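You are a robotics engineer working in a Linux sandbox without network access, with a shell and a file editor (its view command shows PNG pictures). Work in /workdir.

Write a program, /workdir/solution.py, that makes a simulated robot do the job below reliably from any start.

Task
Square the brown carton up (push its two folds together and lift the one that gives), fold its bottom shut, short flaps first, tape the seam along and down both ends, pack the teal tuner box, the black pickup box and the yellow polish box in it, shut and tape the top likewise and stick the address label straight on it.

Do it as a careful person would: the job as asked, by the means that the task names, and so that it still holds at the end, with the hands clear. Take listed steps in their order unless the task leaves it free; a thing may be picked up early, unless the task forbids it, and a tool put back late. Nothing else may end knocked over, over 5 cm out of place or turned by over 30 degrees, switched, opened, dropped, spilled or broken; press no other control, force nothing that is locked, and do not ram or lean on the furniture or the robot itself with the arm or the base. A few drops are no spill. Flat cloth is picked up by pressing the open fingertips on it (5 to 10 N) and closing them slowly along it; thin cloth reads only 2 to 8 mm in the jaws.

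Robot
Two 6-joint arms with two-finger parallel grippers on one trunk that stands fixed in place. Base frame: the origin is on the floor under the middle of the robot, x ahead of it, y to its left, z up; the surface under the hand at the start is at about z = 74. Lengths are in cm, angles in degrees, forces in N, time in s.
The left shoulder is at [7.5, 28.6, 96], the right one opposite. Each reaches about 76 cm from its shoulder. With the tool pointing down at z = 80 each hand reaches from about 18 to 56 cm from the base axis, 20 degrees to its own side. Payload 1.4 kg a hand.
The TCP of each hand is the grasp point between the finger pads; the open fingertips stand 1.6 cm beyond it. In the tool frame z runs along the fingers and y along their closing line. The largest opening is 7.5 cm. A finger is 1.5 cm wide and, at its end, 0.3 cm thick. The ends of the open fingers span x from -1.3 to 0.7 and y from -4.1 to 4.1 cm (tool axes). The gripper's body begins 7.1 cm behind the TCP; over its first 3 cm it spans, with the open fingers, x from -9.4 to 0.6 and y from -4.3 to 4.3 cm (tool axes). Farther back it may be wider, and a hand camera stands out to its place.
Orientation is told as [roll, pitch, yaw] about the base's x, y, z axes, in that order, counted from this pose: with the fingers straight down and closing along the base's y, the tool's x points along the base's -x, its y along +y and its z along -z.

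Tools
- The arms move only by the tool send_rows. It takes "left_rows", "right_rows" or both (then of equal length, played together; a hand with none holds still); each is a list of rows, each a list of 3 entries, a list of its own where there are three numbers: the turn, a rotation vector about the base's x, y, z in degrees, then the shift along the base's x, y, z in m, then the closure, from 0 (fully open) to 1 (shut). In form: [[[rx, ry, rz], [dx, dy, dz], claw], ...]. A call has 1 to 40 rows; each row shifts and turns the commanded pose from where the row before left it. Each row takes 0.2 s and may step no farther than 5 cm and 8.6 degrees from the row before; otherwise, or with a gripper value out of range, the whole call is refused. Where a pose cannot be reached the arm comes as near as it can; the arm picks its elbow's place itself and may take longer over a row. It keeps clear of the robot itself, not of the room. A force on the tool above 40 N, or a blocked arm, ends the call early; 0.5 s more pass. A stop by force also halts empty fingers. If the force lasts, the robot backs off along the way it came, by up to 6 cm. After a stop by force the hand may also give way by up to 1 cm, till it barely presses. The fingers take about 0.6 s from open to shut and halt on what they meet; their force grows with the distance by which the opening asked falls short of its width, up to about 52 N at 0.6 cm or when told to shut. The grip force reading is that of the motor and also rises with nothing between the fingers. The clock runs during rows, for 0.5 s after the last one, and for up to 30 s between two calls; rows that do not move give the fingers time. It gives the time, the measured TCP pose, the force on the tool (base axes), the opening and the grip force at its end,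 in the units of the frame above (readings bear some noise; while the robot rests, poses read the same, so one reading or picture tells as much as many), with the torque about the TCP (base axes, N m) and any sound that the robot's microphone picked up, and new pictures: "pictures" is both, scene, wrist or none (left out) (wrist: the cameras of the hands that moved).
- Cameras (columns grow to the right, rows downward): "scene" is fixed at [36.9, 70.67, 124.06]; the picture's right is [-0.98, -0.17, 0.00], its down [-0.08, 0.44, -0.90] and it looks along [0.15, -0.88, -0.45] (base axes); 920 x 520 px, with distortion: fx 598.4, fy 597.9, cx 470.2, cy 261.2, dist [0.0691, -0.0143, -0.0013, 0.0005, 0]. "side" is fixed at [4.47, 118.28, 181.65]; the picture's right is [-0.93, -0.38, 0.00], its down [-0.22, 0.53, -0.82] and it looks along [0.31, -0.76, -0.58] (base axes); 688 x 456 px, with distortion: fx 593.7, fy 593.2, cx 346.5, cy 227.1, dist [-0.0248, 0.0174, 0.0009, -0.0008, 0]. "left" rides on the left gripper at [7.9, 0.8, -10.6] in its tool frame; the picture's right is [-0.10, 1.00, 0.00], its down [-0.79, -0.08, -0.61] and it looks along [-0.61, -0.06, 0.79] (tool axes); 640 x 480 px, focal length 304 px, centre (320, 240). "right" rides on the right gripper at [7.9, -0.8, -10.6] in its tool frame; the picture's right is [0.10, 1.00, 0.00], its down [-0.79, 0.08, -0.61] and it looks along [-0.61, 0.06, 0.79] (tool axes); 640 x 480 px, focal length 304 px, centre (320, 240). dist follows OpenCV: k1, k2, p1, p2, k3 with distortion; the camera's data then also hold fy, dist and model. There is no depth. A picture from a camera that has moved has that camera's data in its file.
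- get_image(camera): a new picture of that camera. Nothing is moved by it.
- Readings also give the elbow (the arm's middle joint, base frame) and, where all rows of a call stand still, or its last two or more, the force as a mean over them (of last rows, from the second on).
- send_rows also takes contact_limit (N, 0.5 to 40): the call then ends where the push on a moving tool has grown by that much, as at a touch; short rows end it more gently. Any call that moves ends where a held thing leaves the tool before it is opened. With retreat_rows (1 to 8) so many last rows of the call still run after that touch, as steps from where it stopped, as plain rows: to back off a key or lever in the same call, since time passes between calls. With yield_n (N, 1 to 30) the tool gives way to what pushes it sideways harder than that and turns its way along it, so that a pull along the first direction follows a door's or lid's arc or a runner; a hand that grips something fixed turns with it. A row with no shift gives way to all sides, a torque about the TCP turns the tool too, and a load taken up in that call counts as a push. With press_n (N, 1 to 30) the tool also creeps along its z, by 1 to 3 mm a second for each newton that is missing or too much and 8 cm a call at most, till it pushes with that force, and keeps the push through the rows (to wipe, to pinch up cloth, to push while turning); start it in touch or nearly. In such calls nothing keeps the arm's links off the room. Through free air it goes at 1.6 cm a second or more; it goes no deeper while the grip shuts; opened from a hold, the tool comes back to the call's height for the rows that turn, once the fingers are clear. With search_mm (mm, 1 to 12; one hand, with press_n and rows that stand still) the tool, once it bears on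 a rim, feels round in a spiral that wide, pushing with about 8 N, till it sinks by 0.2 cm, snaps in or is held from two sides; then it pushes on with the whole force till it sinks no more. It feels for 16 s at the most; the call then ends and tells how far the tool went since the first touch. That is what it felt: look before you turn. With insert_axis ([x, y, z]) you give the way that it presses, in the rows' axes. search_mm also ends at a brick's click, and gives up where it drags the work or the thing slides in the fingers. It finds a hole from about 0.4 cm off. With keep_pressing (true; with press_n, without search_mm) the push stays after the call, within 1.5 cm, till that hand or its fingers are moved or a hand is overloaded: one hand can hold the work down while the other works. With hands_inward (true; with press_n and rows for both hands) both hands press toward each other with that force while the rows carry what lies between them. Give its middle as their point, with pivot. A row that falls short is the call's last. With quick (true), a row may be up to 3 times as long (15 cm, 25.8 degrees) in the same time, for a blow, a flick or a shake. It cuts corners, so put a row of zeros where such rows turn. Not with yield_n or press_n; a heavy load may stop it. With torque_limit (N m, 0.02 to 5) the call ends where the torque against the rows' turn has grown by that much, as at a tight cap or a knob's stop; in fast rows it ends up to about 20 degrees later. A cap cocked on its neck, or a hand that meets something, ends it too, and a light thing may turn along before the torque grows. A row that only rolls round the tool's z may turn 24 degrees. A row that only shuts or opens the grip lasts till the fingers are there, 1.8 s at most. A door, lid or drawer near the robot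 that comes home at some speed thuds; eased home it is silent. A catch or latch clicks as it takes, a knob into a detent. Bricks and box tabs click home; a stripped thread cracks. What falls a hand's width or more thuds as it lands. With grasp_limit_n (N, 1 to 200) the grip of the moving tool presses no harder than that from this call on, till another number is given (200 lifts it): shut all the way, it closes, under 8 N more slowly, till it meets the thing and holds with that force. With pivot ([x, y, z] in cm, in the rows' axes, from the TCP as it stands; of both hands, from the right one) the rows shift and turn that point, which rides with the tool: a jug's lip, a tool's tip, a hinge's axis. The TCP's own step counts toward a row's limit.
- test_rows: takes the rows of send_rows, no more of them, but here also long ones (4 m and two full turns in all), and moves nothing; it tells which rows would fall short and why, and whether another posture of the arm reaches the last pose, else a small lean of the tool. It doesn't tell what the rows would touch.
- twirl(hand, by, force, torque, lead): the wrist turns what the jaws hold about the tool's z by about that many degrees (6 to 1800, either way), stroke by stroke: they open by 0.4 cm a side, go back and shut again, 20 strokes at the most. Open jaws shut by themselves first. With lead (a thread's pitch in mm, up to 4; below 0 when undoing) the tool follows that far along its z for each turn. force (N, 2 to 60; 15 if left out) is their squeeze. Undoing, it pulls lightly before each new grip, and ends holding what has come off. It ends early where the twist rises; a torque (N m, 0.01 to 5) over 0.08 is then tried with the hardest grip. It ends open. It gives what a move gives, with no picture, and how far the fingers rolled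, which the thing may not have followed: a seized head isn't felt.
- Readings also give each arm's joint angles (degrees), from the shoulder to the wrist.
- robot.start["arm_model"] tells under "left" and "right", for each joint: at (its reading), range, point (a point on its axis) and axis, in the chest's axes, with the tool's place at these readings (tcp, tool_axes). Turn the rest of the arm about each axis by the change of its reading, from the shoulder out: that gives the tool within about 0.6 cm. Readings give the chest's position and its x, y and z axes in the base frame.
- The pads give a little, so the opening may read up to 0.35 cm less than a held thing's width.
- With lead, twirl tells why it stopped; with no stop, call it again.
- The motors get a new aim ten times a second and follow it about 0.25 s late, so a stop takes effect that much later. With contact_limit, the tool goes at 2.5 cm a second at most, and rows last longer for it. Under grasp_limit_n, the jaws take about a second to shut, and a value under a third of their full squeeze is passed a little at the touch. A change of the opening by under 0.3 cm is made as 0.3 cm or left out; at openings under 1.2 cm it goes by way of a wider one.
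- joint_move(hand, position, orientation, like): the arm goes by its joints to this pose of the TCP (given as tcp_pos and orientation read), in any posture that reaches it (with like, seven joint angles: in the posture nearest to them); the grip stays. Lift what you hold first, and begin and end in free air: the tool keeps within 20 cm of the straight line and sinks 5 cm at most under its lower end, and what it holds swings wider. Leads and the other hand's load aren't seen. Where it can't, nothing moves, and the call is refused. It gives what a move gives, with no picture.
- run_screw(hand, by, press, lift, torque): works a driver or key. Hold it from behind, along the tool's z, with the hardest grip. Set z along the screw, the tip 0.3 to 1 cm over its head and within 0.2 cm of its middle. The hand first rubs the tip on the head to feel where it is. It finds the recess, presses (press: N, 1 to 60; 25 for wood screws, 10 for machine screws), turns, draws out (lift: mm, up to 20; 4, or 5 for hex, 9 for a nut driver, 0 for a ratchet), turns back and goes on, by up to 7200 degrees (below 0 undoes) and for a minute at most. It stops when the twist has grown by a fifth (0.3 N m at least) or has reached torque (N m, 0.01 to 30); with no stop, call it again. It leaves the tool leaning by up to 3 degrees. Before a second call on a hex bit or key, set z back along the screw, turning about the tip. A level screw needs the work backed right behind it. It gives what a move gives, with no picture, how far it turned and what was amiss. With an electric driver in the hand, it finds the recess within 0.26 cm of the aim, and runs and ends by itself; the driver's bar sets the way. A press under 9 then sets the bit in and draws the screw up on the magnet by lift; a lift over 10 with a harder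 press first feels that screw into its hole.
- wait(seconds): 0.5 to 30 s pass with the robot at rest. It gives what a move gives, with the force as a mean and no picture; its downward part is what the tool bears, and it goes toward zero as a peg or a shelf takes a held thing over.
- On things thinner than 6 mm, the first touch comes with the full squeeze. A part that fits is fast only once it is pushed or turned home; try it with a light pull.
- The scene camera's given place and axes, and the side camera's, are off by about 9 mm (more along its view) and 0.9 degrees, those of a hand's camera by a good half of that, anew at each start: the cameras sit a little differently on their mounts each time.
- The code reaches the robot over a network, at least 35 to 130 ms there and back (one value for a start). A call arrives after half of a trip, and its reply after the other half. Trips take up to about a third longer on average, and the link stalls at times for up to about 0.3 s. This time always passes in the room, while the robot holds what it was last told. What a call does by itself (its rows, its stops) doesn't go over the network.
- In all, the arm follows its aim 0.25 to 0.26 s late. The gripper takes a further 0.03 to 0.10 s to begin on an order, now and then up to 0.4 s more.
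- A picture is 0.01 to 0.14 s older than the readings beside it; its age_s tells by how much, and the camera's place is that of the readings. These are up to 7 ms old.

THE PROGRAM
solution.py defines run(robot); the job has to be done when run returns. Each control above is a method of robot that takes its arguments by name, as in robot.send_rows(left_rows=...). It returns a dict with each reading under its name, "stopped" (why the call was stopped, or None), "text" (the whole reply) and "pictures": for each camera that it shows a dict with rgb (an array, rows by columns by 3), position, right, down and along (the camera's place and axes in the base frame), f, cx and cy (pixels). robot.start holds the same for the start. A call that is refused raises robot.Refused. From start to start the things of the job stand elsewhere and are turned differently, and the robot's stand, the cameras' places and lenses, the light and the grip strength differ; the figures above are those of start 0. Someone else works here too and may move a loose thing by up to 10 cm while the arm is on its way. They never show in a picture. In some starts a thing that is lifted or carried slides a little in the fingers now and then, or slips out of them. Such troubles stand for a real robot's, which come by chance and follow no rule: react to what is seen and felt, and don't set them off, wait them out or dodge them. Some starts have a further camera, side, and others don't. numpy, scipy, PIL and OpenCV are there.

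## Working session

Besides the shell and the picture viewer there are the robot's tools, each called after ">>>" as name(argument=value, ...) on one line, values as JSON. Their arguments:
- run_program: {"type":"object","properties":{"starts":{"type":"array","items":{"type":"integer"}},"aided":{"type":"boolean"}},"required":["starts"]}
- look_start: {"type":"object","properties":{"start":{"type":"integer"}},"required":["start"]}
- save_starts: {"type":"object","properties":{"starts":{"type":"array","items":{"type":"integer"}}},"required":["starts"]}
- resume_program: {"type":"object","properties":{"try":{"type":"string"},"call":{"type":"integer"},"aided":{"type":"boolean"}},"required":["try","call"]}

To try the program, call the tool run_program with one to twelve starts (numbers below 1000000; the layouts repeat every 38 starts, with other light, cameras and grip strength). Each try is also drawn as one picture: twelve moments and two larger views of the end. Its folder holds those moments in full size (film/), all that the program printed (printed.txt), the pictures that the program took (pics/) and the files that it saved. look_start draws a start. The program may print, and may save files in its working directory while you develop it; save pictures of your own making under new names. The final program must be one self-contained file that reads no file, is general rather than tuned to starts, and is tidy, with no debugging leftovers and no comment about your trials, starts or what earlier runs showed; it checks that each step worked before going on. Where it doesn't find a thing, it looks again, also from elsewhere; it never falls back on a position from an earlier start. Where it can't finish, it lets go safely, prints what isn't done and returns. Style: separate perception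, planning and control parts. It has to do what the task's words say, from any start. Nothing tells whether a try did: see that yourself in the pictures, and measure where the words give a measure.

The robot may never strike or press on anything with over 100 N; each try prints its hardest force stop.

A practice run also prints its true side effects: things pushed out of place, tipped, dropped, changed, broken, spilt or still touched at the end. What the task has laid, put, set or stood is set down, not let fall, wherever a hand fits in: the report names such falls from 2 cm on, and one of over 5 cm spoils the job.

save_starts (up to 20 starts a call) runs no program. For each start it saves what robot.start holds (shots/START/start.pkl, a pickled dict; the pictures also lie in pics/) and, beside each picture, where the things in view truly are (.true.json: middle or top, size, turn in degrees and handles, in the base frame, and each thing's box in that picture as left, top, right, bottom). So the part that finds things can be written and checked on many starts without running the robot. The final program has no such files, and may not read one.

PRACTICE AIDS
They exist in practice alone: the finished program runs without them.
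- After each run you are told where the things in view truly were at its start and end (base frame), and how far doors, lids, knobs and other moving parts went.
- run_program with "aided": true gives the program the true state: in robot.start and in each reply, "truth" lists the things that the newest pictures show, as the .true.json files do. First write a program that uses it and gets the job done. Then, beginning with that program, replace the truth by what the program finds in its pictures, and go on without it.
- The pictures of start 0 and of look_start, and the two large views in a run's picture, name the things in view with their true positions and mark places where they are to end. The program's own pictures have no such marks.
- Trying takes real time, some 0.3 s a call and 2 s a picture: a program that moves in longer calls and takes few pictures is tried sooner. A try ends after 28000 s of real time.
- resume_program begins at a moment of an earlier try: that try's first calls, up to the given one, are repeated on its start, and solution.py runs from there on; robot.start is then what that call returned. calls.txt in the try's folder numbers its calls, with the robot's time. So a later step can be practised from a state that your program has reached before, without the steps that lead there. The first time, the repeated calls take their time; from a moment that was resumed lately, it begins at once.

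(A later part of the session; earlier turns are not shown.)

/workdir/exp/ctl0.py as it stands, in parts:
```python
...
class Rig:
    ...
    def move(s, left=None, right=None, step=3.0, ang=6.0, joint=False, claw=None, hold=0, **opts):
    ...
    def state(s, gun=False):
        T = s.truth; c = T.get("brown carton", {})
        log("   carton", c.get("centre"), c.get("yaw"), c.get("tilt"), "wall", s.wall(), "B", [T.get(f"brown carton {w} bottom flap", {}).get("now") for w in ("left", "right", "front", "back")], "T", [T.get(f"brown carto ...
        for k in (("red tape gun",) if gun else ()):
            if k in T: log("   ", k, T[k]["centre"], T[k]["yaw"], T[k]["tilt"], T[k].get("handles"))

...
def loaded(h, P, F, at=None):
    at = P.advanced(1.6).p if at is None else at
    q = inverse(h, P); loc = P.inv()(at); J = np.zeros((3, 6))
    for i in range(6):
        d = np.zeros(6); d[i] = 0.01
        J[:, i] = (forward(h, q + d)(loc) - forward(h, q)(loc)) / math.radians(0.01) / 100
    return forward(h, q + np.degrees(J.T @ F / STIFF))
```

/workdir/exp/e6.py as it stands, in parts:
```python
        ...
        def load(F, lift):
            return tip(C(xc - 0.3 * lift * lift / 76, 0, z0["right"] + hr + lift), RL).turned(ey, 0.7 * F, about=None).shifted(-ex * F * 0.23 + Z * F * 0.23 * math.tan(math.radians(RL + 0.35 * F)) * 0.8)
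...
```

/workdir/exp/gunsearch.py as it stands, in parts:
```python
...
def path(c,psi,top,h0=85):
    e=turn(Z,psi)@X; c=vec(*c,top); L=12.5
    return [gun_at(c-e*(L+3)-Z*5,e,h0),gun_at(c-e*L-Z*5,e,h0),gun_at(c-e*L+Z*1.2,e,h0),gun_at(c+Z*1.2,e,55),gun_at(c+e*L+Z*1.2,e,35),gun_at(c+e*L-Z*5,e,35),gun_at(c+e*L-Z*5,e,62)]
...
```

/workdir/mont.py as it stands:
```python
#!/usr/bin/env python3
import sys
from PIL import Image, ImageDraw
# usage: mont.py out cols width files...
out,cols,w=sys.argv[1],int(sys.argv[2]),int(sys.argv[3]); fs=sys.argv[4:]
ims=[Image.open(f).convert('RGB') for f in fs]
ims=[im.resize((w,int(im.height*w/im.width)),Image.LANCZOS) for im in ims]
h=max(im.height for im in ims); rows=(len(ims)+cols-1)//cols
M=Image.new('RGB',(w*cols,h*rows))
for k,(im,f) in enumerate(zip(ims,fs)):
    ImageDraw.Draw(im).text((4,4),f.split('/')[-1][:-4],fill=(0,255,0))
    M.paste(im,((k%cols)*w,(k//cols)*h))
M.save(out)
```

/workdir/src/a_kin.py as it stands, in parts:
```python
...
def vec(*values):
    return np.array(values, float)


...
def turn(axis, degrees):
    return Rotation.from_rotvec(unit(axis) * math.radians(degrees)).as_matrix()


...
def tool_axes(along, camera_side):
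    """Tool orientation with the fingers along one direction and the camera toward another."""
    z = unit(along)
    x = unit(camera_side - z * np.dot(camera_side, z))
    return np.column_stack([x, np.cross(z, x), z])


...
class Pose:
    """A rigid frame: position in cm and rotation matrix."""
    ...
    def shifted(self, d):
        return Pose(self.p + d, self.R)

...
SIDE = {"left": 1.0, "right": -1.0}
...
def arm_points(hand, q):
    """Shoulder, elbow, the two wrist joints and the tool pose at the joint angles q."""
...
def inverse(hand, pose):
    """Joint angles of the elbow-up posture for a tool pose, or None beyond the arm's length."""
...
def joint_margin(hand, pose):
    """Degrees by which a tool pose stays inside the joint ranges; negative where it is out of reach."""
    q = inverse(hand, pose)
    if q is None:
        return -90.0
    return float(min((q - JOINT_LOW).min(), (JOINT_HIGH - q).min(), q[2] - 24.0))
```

```bash
cd /workdir && cat src/a_kin.py && cat exp/ctl0.py && cat src/x_dev.py && cat build.sh last.sh
```

```text
import math
import numpy as np
import cv2
from scipy.spatial.transform import Rotation
from scipy.optimize import least_squares

# ---------------------------------------------------------------- geometry

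X, Y, Z = np.eye(3)
TOOL_DOWN = np.diag([-1.0, 1.0, -1.0])


def vec(*values):
    return np.array(values, float)


def unit(v):
    return np.asarray(v, float) / np.linalg.norm(v)


def turn(axis, degrees):
    return Rotation.from_rotvec(unit(axis) * math.radians(degrees)).as_matrix()


def rotvec(R):
    return Rotation.from_matrix(R).as_rotvec(degrees=True)


def from_rotvec(v):
    return Rotation.from_rotvec(v, degrees=True).as_matrix()


def from_rpy(rpy):
    return Rotation.from_euler("xyz", rpy, degrees=True).as_matrix() @ TOOL_DOWN


def to_rpy(R):
    return Rotation.from_matrix(R @ TOOL_DOWN).as_euler("xyz", degrees=True)


def tool_axes(along, camera_side):
    """Tool orientation with the fingers along one direction and the camera toward another."""
    z = unit(along)
    x = unit(camera_side - z * np.dot(camera_side, z))
    return np.column_stack([x, np.cross(z, x), z])


def wrap(degrees, period=360.0):
    return (degrees + period / 2) % period - period / 2


class Pose:
    """A rigid frame: position in cm and rotation matrix."""

    def __init__(self, p=(0, 0, 0), R=None):
        self.p = np.array(p, float)
        self.R = np.eye(3) if R is None else np.array(R, float)

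    def __matmul__(self, other):
        return Pose(self.p + self.R @ other.p, self.R @ other.R)

    def __call__(self, *points):
        pts = np.asarray(points[0] if len(points) == 1 else points, float)
        return pts @ self.R.T + self.p

    def inv(self):
        return Pose(-self.R.T @ self.p, self.R.T)

    def shifted(self, d):
        return Pose(self.p + d, self.R)

    def advanced(self, d):
        return Pose(self.p + self.R[:, 2] * d, self.R)

    def turned(self, axis, degrees, about=None):
        T = turn(axis, degrees)
        about = self.p if about is None else about
        return Pose(about + T @ (self.p - about), T @ self.R)

    def toward(self, other, s):
        return Pose(self.p + s * (other.p - self.p), from_rotvec(s * rotvec(other.R @ self.R.T)) @ self.R)

    def gap(self, other):
        return np.linalg.norm(self.p - other.p), np.linalg.norm(rotvec(other.R @ self.R.T))

    @property
    def yaw(self):
        return math.degrees(math.atan2(self.R[1, 0], self.R[0, 0]))


# ---------------------------------------------------------------- arm kinematics

JOINT_LOW = vec(-148, -88, 2, -88, 2, -118)
JOINT_HIGH = vec(173, 118, 175, 88, 178, 118)
SHOULDER_OUT, SHOULDER_Z, UPPER_ARM, FOREARM, FOREARM_BEND, WRIST_LINK = 2.0, 96.0, 26.4, 25.22, 13.76, 7.4
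WRIST_IN_TOOL = vec(-4.4, 0.0, -16.65)
SIDE = {"left": 1.0, "right": -1.0}


def arm_base(hand):
    return vec(6.0, 30.0 * SIDE[hand], SHOULDER_Z)


def arm_points(hand, q):
    """Shoulder, elbow, the two wrist joints and the tool pose at the joint angles q."""
    s = SIDE[hand]
    heading = turn(Z, -s * q[0])
    shoulder = arm_base(hand) + heading @ X * SHOULDER_OUT
    elbow = shoulder + heading @ turn(Y, q[1]) @ Z * UPPER_ARM
    wrist = elbow + heading @ turn(Y, q[1] + q[2] - FOREARM_BEND) @ Z * FOREARM
    link = heading @ turn(Y, q[1] + q[2] + q[3])
    centre = wrist + link @ Z * WRIST_LINK
    R = link @ turn(X, -s * (q[4] - 90)) @ turn(Z, -s * q[5])
    return shoulder, elbow, wrist, centre, Pose(centre - R @ WRIST_IN_TOOL, R)


def forward(hand, q):
    return arm_points(hand, q)[-1]


def inverse(hand, pose):
    """Joint angles of the elbow-up posture for a tool pose, or None beyond the arm's length."""
    s = SIDE[hand]
    w = pose(WRIST_IN_TOOL) - arm_base(hand)
    azimuth = math.degrees(math.atan2(w[1], w[0]))
    local = turn(Z, -azimuth) @ pose.R
    pitch = math.degrees(math.atan2(local[0, 2], local[2, 2])) % 360
    rest = turn(Y, -pitch) @ local
    swing = math.degrees(math.atan2(-rest[1, 2], rest[2, 2]))
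    roll = math.degrees(math.atan2(-rest[0, 1], rest[0, 0]))
    r = math.hypot(w[0], w[1]) - SHOULDER_OUT - WRIST_LINK * math.sin(math.radians(pitch))
    h = w[2] - WRIST_LINK * math.cos(math.radians(pitch))
    c = (r * r + h * h - UPPER_ARM ** 2 - FOREARM ** 2) / (2 * UPPER_ARM * FOREARM)
    if abs(c) > 1:
        return None
    bend = math.acos(c)
    q2 = math.degrees(math.atan2(r, h) - math.atan2(FOREARM * math.sin(bend), UPPER_ARM + FOREARM * c))
    q3 = math.degrees(bend) + FOREARM_BEND
    return vec(-s * azimuth, q2, q3, pitch - q2 - q3, 90 - s * swing, -s * roll)


def joint_margin(hand, pose):
    """Degrees by which a tool pose stays inside the joint ranges; negative where it is out of reach."""
    q = inverse(hand, pose)
    if q is None:
        return -90.0
    return float(min((q - JOINT_LOW).min(), (JOINT_HIGH - q).min(), q[2] - 24.0))
CAMERA_IN_TOOL = {
    "left": Pose((7.9, 0.8, -10.6), Rotation.from_matrix(np.array([[-0.10, 1.0, 0.0], [-0.79, -0.08, -0.61], [-0.61, -0.06, 0.79]]).T).as_matrix()),
    "right": Pose((7.9, -0.8, -10.6), Rotation.from_matrix(np.array([[0.10, 1.0, 0.0], [-0.79, 0.08, -0.61], [-0.61, 0.06, 0.79]]).T).as_matrix()),
}
class Rig:
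    def __init__(s, robot):
        s.robot = robot; s.r = robot.start; s.truth = {}; s.n = 0; s._wall = None
        s.cmd = {h: s.pose(h) for h in SIDE}
        s.claw = {h: 0.0 if s.r[h + "_finger_gap"] > 7 else 1.0 for h in SIDE}
        s.note(s.r)
    def note(s, r):
        s.r = r
        s.take(r)
    def pose(s, h):
        return Pose(s.r[h + "_tcp_pos"], from_rpy(s.r[h + "_orientation"]))
    def q(s, h):
        return np.delete(s.r[h + "_joint angles"], 2)
    def play(s, paths, tag="", **opts):
        """paths: hand -> list of (Pose, claw), all of one length"""
        n = len(next(iter(paths.values())))
        pics = opts.pop("pictures", None)
        for h, p in paths.items():
            m = min(joint_margin(h, P) for P, _ in p)
            if m < 1: log("  !! margin", h, m, inverse(h, p[-1][0]))
        for i in range(0, n, 40):
            kw = dict(opts)
            for h, p in paths.items():
                rows = []
                for P, c in p[i:i + 40]:
                    rows.append([list(map(float, rotvec(P.R @ s.cmd[h].R.T))), list(map(float, (P.p - s.cmd[h].p) / 100)), float(c)])
                    s.cmd[h] = P; s.claw[h] = c
                kw[h + "_rows"] = rows
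            if pics and i + 40 >= n: kw["pictures"] = pics
            r = s.robot.send_rows(**kw); s.note(r); s.n += 1
            for h in paths:
                P = s.pose(h)
                log(f"#{s.n} t{r['t']} {tag} {h[0]} at", P.p, to_rpy(P.R).round(0), "err", P.p - s.cmd[h].p, rotvec(P.R @ s.cmd[h].R.T).round(1), "F", r[h + "_force"], "gap", r[h + "_finger_gap"], r["stopped"] or "")
            extra = [l for l in r["text"].split("\n") if not any(l.startswith(k) for k in ("t:", "left_", "right_", "chest", "left joints", "right joints", "truth"))]
            extra = [l[:150] for l in extra if not l.startswith("stops so far")]
            if extra: log("    ", extra)
            if r["stopped"]:
                for h in paths: s.cmd[h] = s.pose(h)
                break
        return r
    def move(s, left=None, right=None, step=3.0, ang=6.0, joint=False, claw=None, hold=0, **opts):
        goals = {h: (g if isinstance(g, list) else [g]) for h, g in (("left", left), ("right", right)) if g is not None}
        claw = claw or {}
        m = max(len(g) for g in goals.values())
        paths = {h: [] for h in goals}; cur = {h: s.cmd[h] for h in goals}
        for k in range(m):
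            nxt = {h: g[min(k, len(g) - 1)] for h, g in goals.items()}
            n = 1
            while True:
                seg = {}
                for h in goals:
                    if joint:
                        qa, qb = inverse(h, cur[h]), inverse(h, nxt[h])
                        seg[h] = [forward(h, qa + (qb - qa) * (j + 1) / n) for j in range(n)]
                    else:
                        seg[h] = [cur[h].toward(nxt[h], (j + 1) / n) for j in range(n)]
                worst = max(max(a.gap(b)[0] / step, a.gap(b)[1] / ang) for h in goals for a, b in zip([cur[h]] + seg[h], seg[h]))
                if worst <= 1.001: break
                n = max(n + 1, int(n * worst))
            for h in goals: paths[h] += [(P, claw.get(h, s.claw[h])) for P in seg[h]]
            cur = nxt
        for h in goals: paths[h] += [paths[h][-1]] * hold
        return s.play(paths, **opts)
    def go(s, h, goal, c=None, **k):
        return s.move(**{h: goal}, claw=None if c is None else {h: c}, **k)
    def grip(s, h, c, n=3, **k):
        return s.play({h: [(s.cmd[h], c)] * n}, **k)
    def pic(s, *cams):
        out = {}
        for c in cams:
            r = s.robot.get_image(camera=c); s.n += 1
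            s.take(r)
            out[c] = r["pictures"][c]
        return out
    def wall(s):
        return s._wall
    def take(s, r):
        for t in r.get("truth", []) or []:
            s.truth[t["name"]] = t
            if t["name"].endswith("wall"): s._wall = round(180 - t["now"], 1) if "back" in t["name"] else t["now"]
    def state(s, gun=False):
        T = s.truth; c = T.get("brown carton", {})
        log("   carton", c.get("centre"), c.get("yaw"), c.get("tilt"), "wall", s.wall(), "B", [T.get(f"brown carton {w} bottom flap", {}).get("now") for w in ("left", "right", "front", "back")], "T", [T.get(f"brown carton {w} top flap", {}).get("now") for w in ("left", "right", "front", "back")])
        for k in (("red tape gun",) if gun else ()):
            if k in T: log("   ", k, T[k]["centre"], T[k]["yaw"], T[k]["tilt"], T[k].get("handles"))

def look_pose(h, eye, target, row=130, near=None):
    best = None
    d = unit(np.asarray(target, float) - eye)
    for roll in range(0, 360, 10):
        ref = turn(d, roll) @ unit(np.cross(d, vec(0.1, 0.2, 0.97)))
        C = np.column_stack([ref, np.cross(d, ref), d]) @ turn(X, -math.degrees(math.atan((240 - row) / 303.5)))
        P = Pose(eye, C) @ CAMERA_IN_TOOL[h].inv()
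        m = joint_margin(h, P)
        if P.p[2] < 84: m = min(m, P.p[2] - 84)
        if best is None or m > best[0]: best = (m, P)
    return best

STIFF = vec(330, 380, 400, 20, 14, 14)
def loaded(h, P, F, at=None):
    at = P.advanced(1.6).p if at is None else at
    q = inverse(h, P); loc = P.inv()(at); J = np.zeros((3, 6))
    for i in range(6):
        d = np.zeros(6); d[i] = 0.01
        J[:, i] = (forward(h, q + d)(loc) - forward(h, q)(loc)) / math.radians(0.01) / 100
    return forward(h, q + np.degrees(J.T @ F / STIFF))
# ---- development helpers (not part of the final program)
import time, pickle
np.set_printoptions(precision=2, suppress=True, linewidth=200)
_LOG = open("log.txt", "w")
def log(*a):
    print(*[round(float(x), 2) if isinstance(x, (float, np.floating)) else x for x in a], file=_LOG, flush=True)
#!/bin/bash
# build.sh files... -> solution.py
cd /workdir; cat "$@" > solution.py; python3 -m py_compile solution.py
#!/bin/bash
ls -d /workdir/runs/*/ | sort | tail -1
```

```bash
cd /workdir && cat exp/e11.py && echo ------- && cat exp/e12.py && echo ------- && cat exp/e13.py && cat dev.py && cat exp/gunsearch.py
```

```text
def run(robot):
    g = Rig(robot)
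    def frame():
        c = g.truth["brown carton"]; return Pose(c["centre"][:2] + [74.0], turn(Z, c["yaw"]))
    C = frame(); ex, ey = C.R[:, 0], C.R[:, 1]
    RT = vec(0, -3.75, 1.6)
    def tip(p, lean=0, off=vec(0, 0, 1.6)):
        R = turn(ey, lean) @ tool_axes(-Z, -ey)
        return Pose(p - R @ off, R)
    LL, RL = -30, 18
    g.move(left=tip(C(-13, 0, 10), LL), right=tip(C(29, 0, 10), RL, RT), claw={"left": 1, "right": 0}, joint=True)
    g.move(left=tip(C(-12.3, 0, 1.5), LL), right=tip(C(28.2, 0, 2), RL, RT))
    def arc(ph, s, rl, r=16, F=0, deep=0.0):
        a = math.radians(ph)
        p = C(11 + s + r * math.cos(a) + 0.1, 0, 0.35 + r * math.sin(a))
        return loaded("right", tip(p, rl, RT - Z * deep), unit(C(-11 + s, 0, 0) - p) * F, at=p)
    for zt in (0.9, 1.15, 0.65):
        log("==", zt)
        C = frame()
        g.move(left=tip(C(-12.0, 0, 0.9), LL), right=tip(C(28.0, 0, zt), RL, RT), step=0.4)
        g.move(left=tip(C(-10.7, 0, 0.8), LL), step=0.3)
        g.move(left=loaded("left", tip(C(-10.7, 0, 0.6), LL), -Z * 8), step=0.3)
        dz = 0
        for x in (27.8, 27.4, 27.0):
            dz -= 0.8 * (C.inv()(g.pose("right")(RT))[2] - zt)
            g.move(right=tip(C(x, 0, zt + dz), RL, RT), step=0.3)
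        p = C(27, 0, zt + dz)
        g.move(right=loaded("right", tip(p, RL, RT), -ex * 8, p), step=0.3, ang=1)
        p = g.pose("right")(RT) + Z * 2.5
        g.move(right=loaded("right", tip(p, RL, RT), -ex * 10, p), step=0.4, ang=1); g.pic("right"); g.state()
        for F in (18, 26):
            r = g.move(right=loaded("right", tip(p, RL, RT), -ex * F, p), step=0.4, ang=1.5, hold=1, pictures="wrist"); g.state()
        if g.wall() > 5: break
        g.move(right=loaded("right", tip(p, RL, RT), -ex * 4, p), step=0.8); g.move(right=tip(p - Z * 2.5 + ex, RL, RT), step=0.6)
        g.pic("left")
    C = Pose(frame().p, C.R)
    for ph, F in [(22, 18), (34, 12), (48, 6), (62, 3)]:
        g.move(right=arc(ph, 0, 18, 16, F, deep=0.2 + ph / 200), step=0.8, pictures="wrist"); g.state()
    g.move(left=tip(C(-11.3, 0, 2.5), -33), step=0.8)
    for ph, s, ll, rl, deep in [(75, 3, -35, 12, 0.8), (88, 6, -40, 2, 1.2), (100, 8, -45, -8, 1.5)]:
        g.move(left=tip(C(-11.3 + s + 2.5 / math.tan(math.radians(ph)), 0, 2.5), ll), right=arc(ph, s, rl, 16, 2, deep), step=1.0, pictures="wrist"); g.state()
    g.move(left=tip(C(-10, 0, 7), -45), step=2)
    g.move(left=tip(C(-22, 0, 20), -20), step=3)
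    for ph in (112, 125, 135, 142):
        g.move(right=arc(ph, 8, -8, 15.8, 0, 1.5), step=1.0, pictures="wrist"); g.state()
    g.move(right=[arc(ph, 8, -8, 15.8, 0, 1.5) for ph in (130, 115, 100, 90)], step=1.5, pictures="scene"); g.state()
    g.move(right=g.cmd["right"].shifted(Z * 6 + ex), pictures="scene"); g.state()
-------
def run(robot):
    g = Rig(robot)
    C = Pose((46.5, 6.8, 74.0), turn(Z, -90)); ex, ey = C.R[:, 0], C.R[:, 1]
    RT = vec(0.3, -3.75, 1.6); LT = vec(0, 0, 1.6)
    def tip(p, lean=0, off=LT, tilt=0):
        R = turn(ex, tilt) @ turn(ey, lean) @ tool_axes(-Z, -ey)
        return Pose(p - R @ off, R)
    def arc(ph, s, rl, F=0, N=0, tilt=25):
        a = math.radians(ph)
        p = C(11 + s + 16 * math.cos(a) + 0.1, 0, 0.2 + 16 * math.sin(a))
        return loaded("right", tip(p, rl, RT, tilt), unit(C(-11 + s, 0, 0) - p) * F - Z * N, at=p)
    g.cmd["right"] = Pose((46.54, -7.81, 90.79), from_rpy([20, 0, -0.2])); g.cmd["left"] = loaded("left", tip(Pose((46.5, 5.5, 74), C.R)(-10.7, 0, 0.6), -30), -Z * 8)
    for ph, s, lz, ll, rl, tilt, N in [(62, 0, 1.3, -33, 17, 8, 0), (72, 5, 1.3, -35, 15, 15, 0), (86, 10, 1.3, -39, 12, 22, 0), (100, 14, 1.0, -43, 8, 25, 0), (102, 14, 0.7, -43, -4, 25, 8)]:
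        g.move(left=loaded("left", tip(C(-11.3 + s, 0, lz), ll), ex * 8), right=arc(ph, s, rl, 9, N, tilt), step=1.0, ang=3, pictures="wrist"); g.state()
    g.move(left=tip(C(-2, 0, 2), -45), right=arc(102, 14, -4, 4, 10), step=1, pictures="wrist"); g.state()
    g.move(left=tip(C(-12, 0, 14), -30), step=3)
    for ph in (112, 125, 135, 142):
        g.move(right=arc(ph, 14, -4, 0, 10), step=1.0, pictures="wrist"); g.state()
    g.move(right=[arc(ph, 14, -4, 0, 6) for ph in (130, 115, 100, 90)], step=1.5, pictures="scene"); g.state()
    g.move(right=g.cmd["right"].shifted(Z * 4 + ex), pictures="scene"); g.state()
-------
def run(robot):
    g = Rig(robot)
    K0 = Pose((46.35, -14.7, 82.35), turn(Z, -91))
    def hand(K, h, out=0.0, F=0, lean=40, th=80):
        s = -SIDE[h]
        R = K.R @ turn(X, th) @ turn(Y, s * lean) @ tool_axes(-Z, -Y)
        p = K(s * (11.5 + out), -2.0, 2.5)
        P = Pose(p - R[:, 2] * 1.6, R)
        return loaded(h, P, -s * K.R[:, 0] * F) if F else P
    def both(Ks, **k):
        return {h: [hand(K, h, **k) for K in Ks] for h in SIDE}
    g.move(right=g.cmd["right"].shifted(vec(0, -16, 3)), claw={"right": 1})
    g.move(**both([K0.shifted(Z * 6)], out=4), joint=True)
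    g.move(**both([K0], out=2), pictures="both")
    g.move(**both([K0], F=10), step=0.7, ang=2, pictures="scene"); g.state()
    K1 = Pose((42, -2, 91.5), turn(Z, -90))
    g.move(**both([K0.shifted(Z * 3), K1.shifted(-Z * 4)], F=10), step=1.5, pictures="scene"); g.state()
    for a, dz in ((30, 0), (60, 0), (90, -2)):
        g.move(**both([K1.turned(K1.R[:, 0], -a).shifted(Z * dz)], F=10), step=1.5, ang=4, pictures="scene"); g.state()
    K2 = K1.turned(K1.R[:, 0], -90).shifted(-Z * 4.4)
    g.move(**both([K2], F=10), step=0.7, pictures="scene"); g.state()
    g.move(**both([K2], out=2), step=0.7, pictures="both"); g.state()
# offline helpers
import json, pickle, glob, os, sys
exec(open('/workdir/src/a_kin.py').read())
np.set_printoptions(precision=2, suppress=True, linewidth=200)
def load(path):
    d=json.load(open(path[:-4]+'.json')); d['rgb']=cv2.imread(path)[:,:,::-1].copy(); return d
def campose(d):
    M=np.array([d['right'],d['down'],d['along']],float).T
    return Pose(d['position'],Rotation.from_matrix(M).as_matrix())
def proj(d,pts,P=None):
    P=P or campose(d); c=P.inv()(np.asarray(pts,float))
    return np.stack([d['f']*c[...,0]/c[...,2]+d['cx'],d['f']*c[...,1]/c[...,2]+d['cy']],-1)
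def truth(i):
    th={}
    for f in glob.glob(f'/workdir/shots/{i}/pics/*.true.json'):
        for t in json.load(open(f))['things']: th[t['name']]=t
    return th
def draw(im,uv,col=(255,0,0),closed=True):
    cv2.polylines(im,[np.round(np.asarray(uv)*16).astype(np.int32)],closed,col,1,cv2.LINE_AA,4)
def save(im,name='/workdir/pics/m.png'): cv2.imwrite(name,im[:,:,::-1])
def grid(ims,cols,w=None):
    if w: ims=[cv2.resize(i,(w,int(i.shape[0]*w/i.shape[1])),interpolation=cv2.INTER_AREA) for i in ims]
    h=max(i.shape[0] for i in ims); ww=max(i.shape[1] for i in ims); rows=(len(ims)+cols-1)//cols
    M=np.zeros((rows*h,cols*ww,3),np.uint8)
    for k,i in enumerate(ims): M[(k//cols)*h:(k//cols)*h+i.shape[0],(k%cols)*ww:(k%cols)*ww+i.shape[1]]=i
    return M
exec(open('/workdir/dev.py').read())
ROLLER=vec(14.15,-5.05,0)
def grasp(flip,al,xg):
    z=vec(math.sin(math.radians(al)),0,-math.cos(math.radians(al)))
    return Pose((xg,-1.7,0),tool_axes(z, X if flip else -X))
def gun_at(p,e,h):
    a=math.radians(h); hd=e*math.cos(a)+Z*math.sin(a); zg=np.cross(Z,e); R=np.column_stack([-hd,np.cross(zg,-hd),zg])
    return Pose(p-R@ROLLER,R)
def path(c,psi,top,h0=85):
    e=turn(Z,psi)@X; c=vec(*c,top); L=12.5
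    return [gun_at(c-e*(L+3)-Z*5,e,h0),gun_at(c-e*L-Z*5,e,h0),gun_at(c-e*L+Z*1.2,e,h0),gun_at(c+Z*1.2,e,55),gun_at(c+e*L+Z*1.2,e,35),gun_at(c+e*L-Z*5,e,35),gun_at(c+e*L-Z*5,e,62)]
res=[]
guns=[Pose((36,22,76.9),turn(Z,5)),Pose((52,22,76.9),turn(Z,-2)),Pose((52,33,76.9),turn(Z,10)),Pose((40,34,76.9),turn(Z,0))]
for hand in ('left','right'):
  for flip in (0,1):
    for al in (-45,-30,-15,0,15,30,45,55):
        G=grasp(flip,al,-6)
        pick=min(joint_margin('left',g@G) for g in guns)
        best=[]
        for psi in range(0,360,15):
            for c in ((42,-6),(42,0),(42,6),(48,0)):
                m=min(joint_margin(hand,P@G) for top in (92.3,84.5) for P in path(c,psi,top))
                best.append((round(m),psi,c))
        best.sort(reverse=True)
        print(hand,'flip' if flip else 'nat',al,'pick',round(pick),best[:3])
```

View /workdir/start0/pics/000_scene.png

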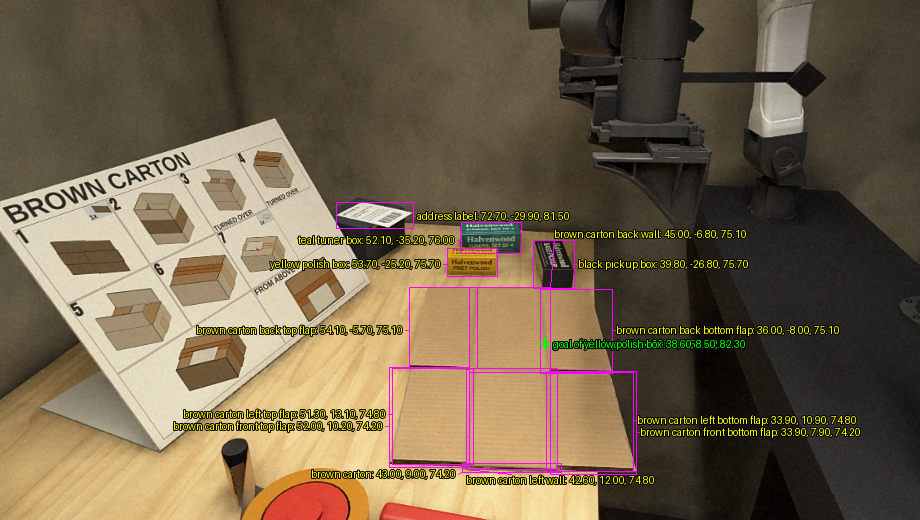

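```bash
cd /workdir && python3 -c "
import json
t=json.load(open('shots/35/pics/000_scene.true.json')) if __import__('os').path.exists('shots/35/pics/000_scene.true.json') else None
print(json.dumps(t)[:6000])
"; ls shots/35 shots/35/pics runs/021_start35; tail -5 runs/021_start35/calls.txt
```

```text
{"time_s": 0.0, "things": [{"name": "brown carton", "centre": [46.5, 5.5, 74.2], "size": [22.0, 10.1, 0.4], "yaw": -90.0, "tilt": 0, "foot_top_z": [74.0, 74.3], "box": [388, 359, 493, 421]}, {"name": "teal tuner box", "centre": [42.6, -37.8, 76.0], "size": [11.0, 5.5, 4.0], "yaw": 83.0, "tilt": 0, "foot_top_z": [74.0, 78.0], "box": [528, 256, 556, 283]}, {"name": "brown carton inside", "top": [42.0, 5.5, 82.3], "size": [20.8, 14.8], "yaw": -90.0}, {"name": "black pickup box", "centre": [34.5, -32.0, 75.7], "size": [11.5, 5.0, 3.5], "yaw": -90.0, "tilt": 0, "foot_top_z": [74.0, 77.5], "box": [561, 261, 601, 303]}, {"name": "yellow polish box", "centre": [48.4, -27.3, 75.7], "size": [8.5, 4.0, 3.5], "yaw": 3.0, "tilt": 0, "foot_top_z": [74.0, 77.5], "box": [485, 264, 531, 293]}, {"name": "address label", "centre": [63.5, -33.0, 81.5], "size": [7.6, 11.4, 0.0], "yaw": -90.0, "tilt": 0, "foot_top_z": [81.4, 81.6], "box": [420, 222, 482, 242]}, {"name": "brown carton front bottom flap", "centre": [37.4, 5.5, 74.2], "handles": [[34.1, 9.1, 74.2]], "moves": "turns", "axis": [0.0, 1.0, 0.0], "pivot": [41.4, 5.5, 74.2], "now": 0.0, "shut_open": [90.0, 0.0], "box": [452, 355, 547, 434]}, {"name": "brown carton left bottom flap", "centre": [37.8, 8.5, 74.8], "handles": [[34.5, 5.9, 74.9]], "moves": "turns", "axis": [0.0, -1.0, 0.03], "pivot": [41.8, 8.5, 74.8], "now": 0.0, "shut_open": [90.0, 0.0], "box": [449, 359, 534, 430]}, {"name": "brown carton back bottom flap", "centre": [37.4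, -10.5, 75.1], "handles": [[34.1, -14.1, 75.1]], "moves": "turns", "axis": [0.0, -1.0, 0.0], "pivot": [41.4, -10.5, 75.1], "now": 0.0, "shut_open": [90.0, 0.0], "box": [491, 300, 573, 369]}, {"name": "brown carton left wall", "centre": [46.5, 8.5, 74.8], "moves": "turns", "axis": [-1.0, 0.0, 0.0], "pivot": [46.5, 0.5, 74.9], "now": 2.0, "shut_open": [90.0, 0.0], "box": [391, 346, 488, 418]}, {"name": "brown carton back wall", "centre": [46.5, -10.5, 75.1], "moves": "turns", "axis": [-1.0, 0.0, 0.0], "pivot": [46.5, -21.5, 74.9], "now": 178.0, "shut_open": [90.0, 0.0], "box": [434, 290, 533, 359]}, {"name": "brown carton back top flap", "centre": [55.6, -10.5, 75.1], "handles": [[58.9, -10.5, 75.1]], "moves": "turns", "axis": [0.0, 1.0, 0.0], "pivot": [51.6, -10.5, 75.1], "now": 0.0, "shut_open": [90.0, 0.0], "box": [394, 284, 482, 345]}, {"name": "brown carton left top flap", "centre": [55.2, 8.5, 74.8], "handles": [[58.5, 8.5, 74.8]], "moves": "turns", "axis": [0.0, 1.0, -0.03], "pivot": [51.2, 8.5, 74.8], "now": 0.0, "shut_open": [90.0, 0.0], "box": [347, 337, 436, 402]}, {"name": "brown carton front top flap", "centre": [55.6, 5.5, 74.2], "handles": [[58.9, 5.5, 74.2]], "moves": "turns", "axis": [0.0, -1.0, 0.0], "pivot": [51.6, 5.5, 74.2], "now": 0.0, "shut_open": [90.0, 0.0], "box": [344, 337, 434, 403]}, {"name": "red tape gun", "centre": [48.9, 27.2, 76.9], "size": [30.7, 12.5, 5.8], "yaw": 5.0, "tilt": 0, "foot_top_z": [74.0, 79.8], "handles": [[39.7, 24.7, 76.9]], "box": [283, 377, 480, 479]}, {"name": "label feeder", "centre": [66.1, -33.0, 77.7], "size": [12.0, 11.8, 7.5], "yaw": -90.0, "tilt": 0, "foot_top_z": [74.0, 81.5], "box": [404, 217, 474, 276]}]}
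runs/021_start35:
calls.txt
film
film.png
log.txt
pics
printed.txt
solution.py

shots/35:
pics
start.pkl

shots/35/pics:
000_left.json
000_left.png
000_left.true.json
000_right.json
000_right.png
000_right.true.json
000_scene.json
000_scene.png
000_scene.true.json
000_side.json
000_side.png
000_side.true.json
26 37.4 s send_rows
27 38.6 s send_rows
28 39.7 s send_rows
29 42.2 s send_rows
30 43.2 s send_rows
```

```bash
cd /workdir && ls pics | head -50; ls runs/003_start1/pics runs/004_start35/pics | head -60
```

```text
m.png
m_scene0.png
m_scene1.png
m_scene2.png
m_side0.png
m_side1.png
m_side2.png
runs/003_start1/pics:
000_left.json
000_left.png
000_right.json
000_right.png
000_scene.json
000_scene.png
000_side.json
000_side.png
001_left.json
001_left.png
005_left.json
005_left.png
007_left.json
007_left.png
008_left.json
008_left.png
009_left.json
009_left.png
010_left.json
010_left.png
011_left.json
011_left.png
013_left.json
013_left.png
015_left.json
015_left.png
016_right.json
016_right.png
018_right.json
018_right.png
018_scene.json
018_scene.png

runs/004_start35/pics:
000_left.json
000_left.png
000_right.json
000_right.png
000_scene.json
000_scene.png
000_side.json
000_side.png
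001_left.json
001_left.png
002_left.json
002_left.png
004_left.json
004_left.png
006_left.json
006_left.png
008_left.json
008_left.png
010_left.json
010_left.png
012_left.json
012_left.png
013_left.json
013_left.png
017_right.json
```

```bash
cd /workdir && python3 mont.py pics/m.png 3 640 runs/003_start1/pics/001_left.png runs/003_start1/pics/005_left.png runs/003_start1/pics/007_left.png runs/003_start1/pics/008_left.png runs/003_start1/pics/009_left.png runs/003_start1/pics/010_left.png runs/003_start1/pics/011_left.png runs/003_start1/pics/013_left.png runs/003_start1/pics/015_left.png
```

```text
(no output)
```

View /workdir/pics/m.png

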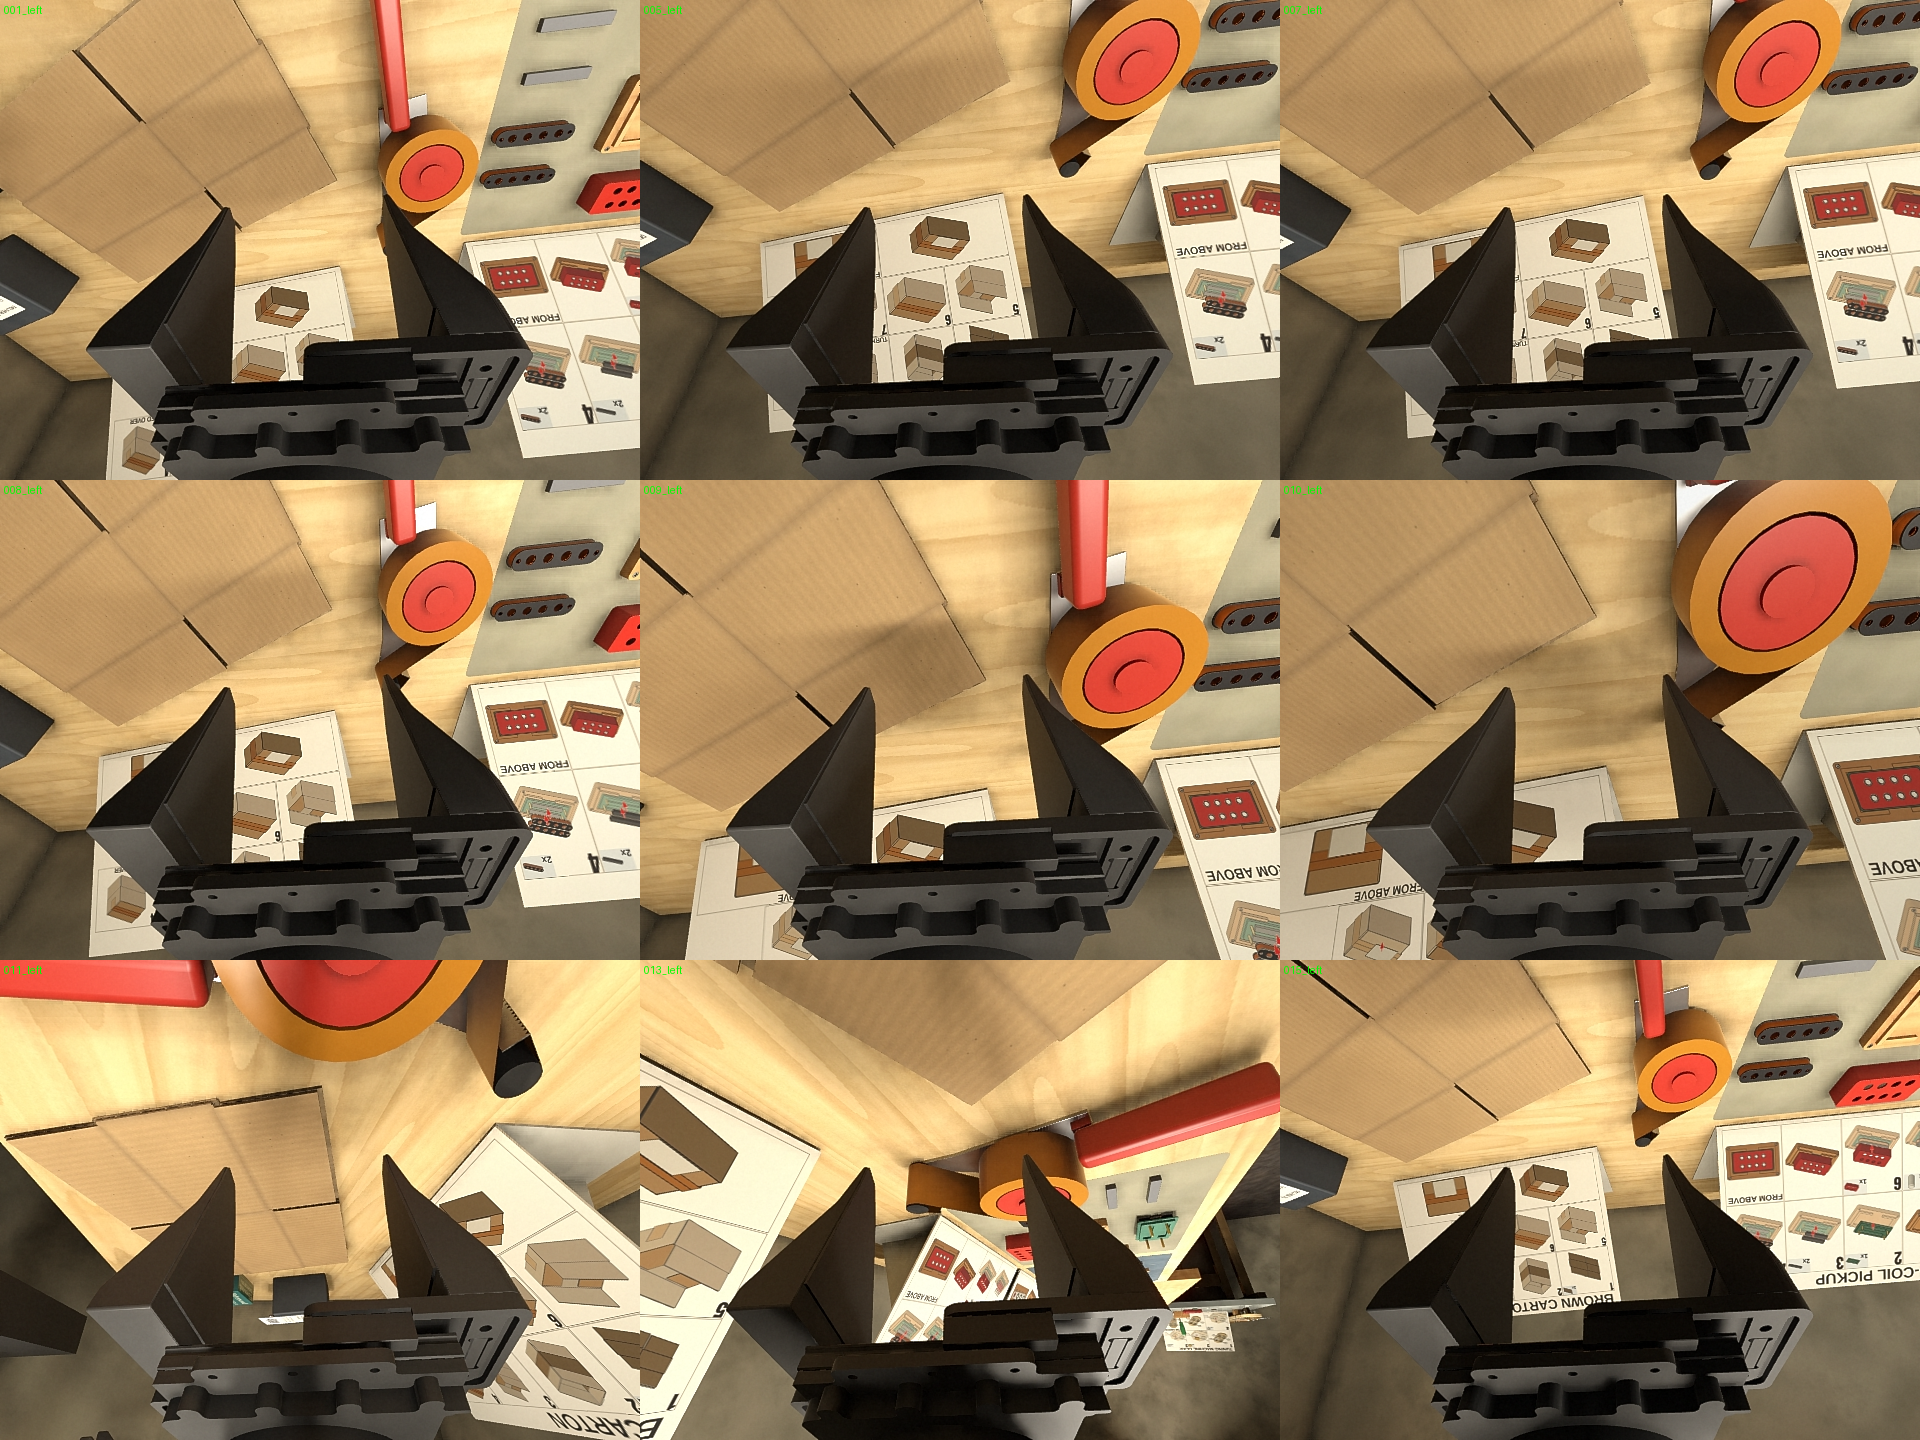

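```bash
cd /workdir && cat > exp/flipsearch.py <<'EOF'
exec(open('/workdir/dev.py').read())
PTS=np.array([(10.5,2.5,-10),(10.5,-2.5,-10),(10.5,2.5,-14),(10.5,-2.5,-14),(-9.4,4.3,-7.1),(-9.4,-4.3,-7.1),(-9.4,4.3,-10.1),(-9.4,-4.3,-10.1),(0.6,4.3,-7.1),(0.6,-4.3,-7.1),(0,4.1,1.6),(0,-4.1,1.6)])
def clear(h,P):
    q=inverse(h,P)
    if q is None: return -9
    s,e,w,c,_=arm_points(h,q)
    return min(P(PTS)[:,2].min(),w[2]-5,c[2]-5)-74
def hp(h,c,psi,L,th,cam,half=11.3):
    T=turn(Z,psi); n=-SIDE[h]*T@Y; u=T@(Z*math.cos(math.radians(th))-X*math.sin(math.radians(th)))
    a=math.radians(L); z=n*math.sin(a)-u*math.cos(a); x=cam*(u*math.sin(a)+n*math.cos(a))
    R=tool_axes(z,x); return Pose(vec(*c)-n*half-z*1.6,R)
for name,rot,zs in (('stand',-90,(82,88,90,89,87.2)),('flip-',-180,(87.2,89,90,88,79.2)),('flip+',180,(87.2,89,90,88,79.2))):
    res=[]
    for h in ('right',):
      for cam in (1,-1):
        for L in (30,45,60,70,80,90):
            for psi in (-45,-30,-15,0,15,30,45):
                for c in ((38,0),(44,0),(50,0),(44,8),(44,-8)):
                    for th0 in range(-180,180,15):
                        m=99;cl=99
                        for k in range(5):
                            P=hp(h,(*c,zs[k]),psi,L,th0+rot*k/4,cam)
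                            m=min(m,joint_margin(h,P))
                            if m<0: break
                            cl=min(cl,clear(h,P))
                        if m>=0: res.append((round(min(m,cl*12)),round(m),round(cl,1),h,cam,L,psi,c,th0))
    res.sort(reverse=True)
    print(name)
    for r in res[:8]: print('  ',r)
    for psi in (-15,0,15): print(' psi',psi,[r for r in res if r[6]==psi][:3])
EOF
time python3 exp/flipsearch.py
```

```text
stand
   (43, 43, np.float64(5.1), 'right', -1, 45, -45, (44, 8), 45)
   (40, 40, np.float64(5.1), 'right', -1, 30, -45, (44, 8), 45)
   (37, 37, np.float64(5.1), 'right', -1, 30, -45, (44, 0), 45)
   (37, 37, np.float64(5.1), 'right', -1, 30, -45, (38, 0), 45)
   (37, 37, np.float64(4.4), 'right', -1, 30, -30, (44, 8), 60)
   (36, 36, np.float64(5.1), 'right', -1, 30, -45, (50, 0), 45)
   (34, 34, np.float64(5.1), 'right', -1, 45, -45, (50, 0), 45)
   (33, 33, np.float64(5.1), 'right', -1, 30, -30, (44, 8), 45)
 psi -15 [(26, 26, np.float64(5.1), 'right', -1, 45, -15, (44, 8), 45), (19, 19, np.float64(3.9), 'right', -1, 60, -15, (50, 0), 45), (18, 18, np.float64(4.4), 'right', -1, 30, -15, (44, 8), 60)]
 psi 0 [(18, 18, np.float64(2.3), 'right', 1, 70, 0, (50, 0), 75), (16, 18, np.float64(1.3), 'right', 1, 70, 0, (44, 0), 60), (16, 16, np.float64(2.4), 'right', 1, 60, 0, (44, 0), 60)]
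 psi 15 [(10, 10, np.float64(2.9), 'right', 1, 60, 15, (38, 0), 75), (9, 9, np.float64(2.3), 'right', 1, 70, 15, (44, 8), 75), (8, 8, np.float64(3.0), 'right', 1, 70, 15, (44, 8), 90)]
flip-
 psi -15 []
 psi 0 []
 psi 15 []
flip+
 psi -15 []
 psi 0 []
 psi 15 []
real	0m7.451s
user	0m7.313s
sys	0m0.116s
```

```bash
cd /workdir
cat > exp/e14.py <<'EOF'
def run(robot):
    g = Rig(robot)
    def hp(h, c, psi, L, th, out=0.0, F=0):
        T = turn(Z, psi); n = -SIDE[h] * T @ Y; u = T @ (Z * math.cos(math.radians(th)) - X * math.sin(math.radians(th)))
        a = math.radians(L); z = n * math.sin(a) - u * math.cos(a); x = -(u * math.sin(a) + n * math.cos(a))
        R = tool_axes(z, x); p = vec(*c) - n * (11.3 + out)
        P = Pose(p - R @ vec(-0.7, 0, 1.6), R)
        return loaded(h, P, n * F) if F else P
    def both(items, out=0.0, F=0):
        return {"left": [hp("left", c, psi, 40, 35, out, F) for c, psi, th in items], "right": [hp("right", c, psi, 35, th, out, F) for c, psi, th in items]}
    c0 = vec(46.35, -14.7, 82.3); p0 = -1
    g.move(right=g.cmd["right"].shifted(vec(0, -16, 5)), claw={"right": 0})
    g.move(**both([(c0 + Z * 8, p0, 45)], out=4), joint=True)
    g.move(**both([(c0, p0, 45)], out=2), pictures="both")
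    g.move(**both([(c0, p0, 45)], F=12), step=0.7, ang=2, pictures="scene"); g.state()
    c1 = vec(44, 2, 90.5); p1 = -35
    g.move(**both([(c0 + Z * 4, p0, 45), (c1, p1, 45)], F=12), step=1.5, ang=4, pictures="scene"); g.state()
    for th in (15, -15, -45):
        g.move(**both([(c1, p1, th)], F=12), step=1.5, ang=4, pictures="scene"); g.state()
    c2 = vec(44, 2, 87.2)
    g.move(**both([(c2, p1, -45)], F=12), step=0.7, pictures="scene"); g.state()
    g.move(**both([(c2, p1, -45)], out=2), step=0.7, pictures="both"); g.state()
EOF
./build.sh src/a_kin.py src/x_dev.py exp/ctl0.py exp/e14.py
```

```text
(no output)
```

>>> resume_program(try="runs/021_start35", call=30, aided=true)

```text
start 35: the program ran to its end; ended at 67 s after 10 calls; force stops 1, the hardest at 43 N; side effects: post carton left bottom is still touched; post carton right bottom is still touched; picture: runs/023_start35/film.png
truly, at the start (base frame, cm): brown carton middle [46.5, 5.5, 74.2], turned -90.0 degrees; teal tuner box middle [42.6, -37.8, 76.0], turned 83.0 degrees; brown carton inside top [42.0, 5.5, 82.3], turned -90.0 degrees; black pickup box middle [34.5, -32.0, 75.7], turned -90.0 degrees; yellow polish box middle [48.4, -27.3, 75.7], turned 3.0 degrees; address label middle [63.5, -33.0, 81.5], turned -90.0 degrees; brown carton front bottom flap middle [37.4, 5.5, 74.2], turned to 0.0 degrees (shut 90.0, open 0.0); brown carton left bottom flap middle [37.8, 8.5, 74.8], turned to 0.0 degrees (shut 90.0, open 0.0); brown carton back bottom flap middle [37.4, -10.5, 75.1], turned to 0.0 degrees (shut 90.0, open 0.0); brown carton left wall middle [46.5, 8.5, 74.8], turned to 2.0 degrees (shut 90.0, open 0.0); brown carton back wall middle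 [46.5, -10.5, 75.1], turned to 178.0 degrees (shut 90.0, open 0.0); brown carton back top flap middle [55.6, -10.5, 75.1], turned to 0.0 degrees (shut 90.0, open 0.0); brown carton left top flap middle [55.2, 8.5, 74.8], turned to 0.0 degrees (shut 90.0, open 0.0); brown carton front top flap middle [55.6, 5.5, 74.2], turned to 0.0 degrees (shut 90.0, open 0.0); red tape gun middle [48.9, 27.2, 76.9], turned 5.0 degrees; label feeder middle [66.1, -33.0, 77.7], turned -90.0 degrees
truly, at the end (base frame, cm): brown carton middle [54.6, -0.3, 79.0], turned -89.0 degrees; teal tuner box middle [42.6, -37.8, 76.0], turned 83.0 degrees; brown carton inside top [50.1, 3.2, 86.3], turned -89.0 degrees; black pickup box middle [34.5, -32.0, 75.7], turned -90.0 degrees; yellow polish box middle [48.5, -28.6, 75.7], turned -1.0 degrees; address label middle [63.5, -33.0, 81.5], turned -90.0 degrees; brown carton left bottom flap middle [45.7, 9.2, 82.3], turned to 3.3 degrees (shut 90.0, open 0.0); brown carton left wall middle [54.4, 9.6, 82.3], turned to 62.2 degrees (shut 90.0, open 0.0); brown carton right bottom flap middle [46.4, -9.0, 92.0], turned to 24.8 degrees (shut 90.0, open 0.0); brown carton front bottom flap middle [45.4, -0.5, 78.9], turned to -0.7 degrees (shut 90.0, open 0.0); brown carton back bottom flap middle [45.5, -0.5, 96.0], turned to -10.9 degrees (shut 90.0, open 0.0); brown carton left top flap middle [63.1, 9.7, 82.3], turned to 0.9 degrees (shut 90.0, open 0.0); brown carton back wall middle [54.6, -0.7, 95.3], turned to 117.8 degrees (shut 90.0, open 0.0); brown carton right wall middle [54.8, -10.6, 91.9], turned to 62.2 degrees (shut 90.0, open 0.0); red tape gun middle [48.9, 27.4, 76.9], turned 5.0 degrees; brown carton back top flap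 middle [63.7, -0.5, 95.3], turned to 0.0 degrees (shut 90.0, open 0.0)
truly, parts that move: brown carton front bottom flap turns from 90 (shut) to 0 (open) degrees: 0 at the start, -0.7 to 1.3 on the way, -0.7 at the end; brown carton left bottom flap turns from 90 (shut) to 0 (open) degrees: 0 at the start, 0 to 6.2 on the way, 3.3 at the end; brown carton back bottom flap turns from 90 (shut) to 0 (open) degrees: 0 at the start, -28.7 to 0.9 on the way, -10.9 at the end; brown carton left wall turns from 90 (shut) to 0 (open) degrees: 2 at the start, 2 to 93.8 on the way, 62.2 at the end; brown carton back wall turns from 90 (shut) to 0 (open) degrees: 178 at the start, 86.2 to 178 on the way, 117.8 at the end; brown carton back top flap turns from 90 (shut) to 0 (open) degrees: 0 at the start, 0 to 0 on the way, 0 at the end; brown carton left top flap turns from 90 (shut) to 0 (open) degrees: 0 at the start, 0 to 1.4 on the way, 0.9 at the end; brown carton front top flap turns from 90 (shut) to 0 (open) degrees: 0 at the start, 0 to 2.3 on the way, 2.3 at the end
```

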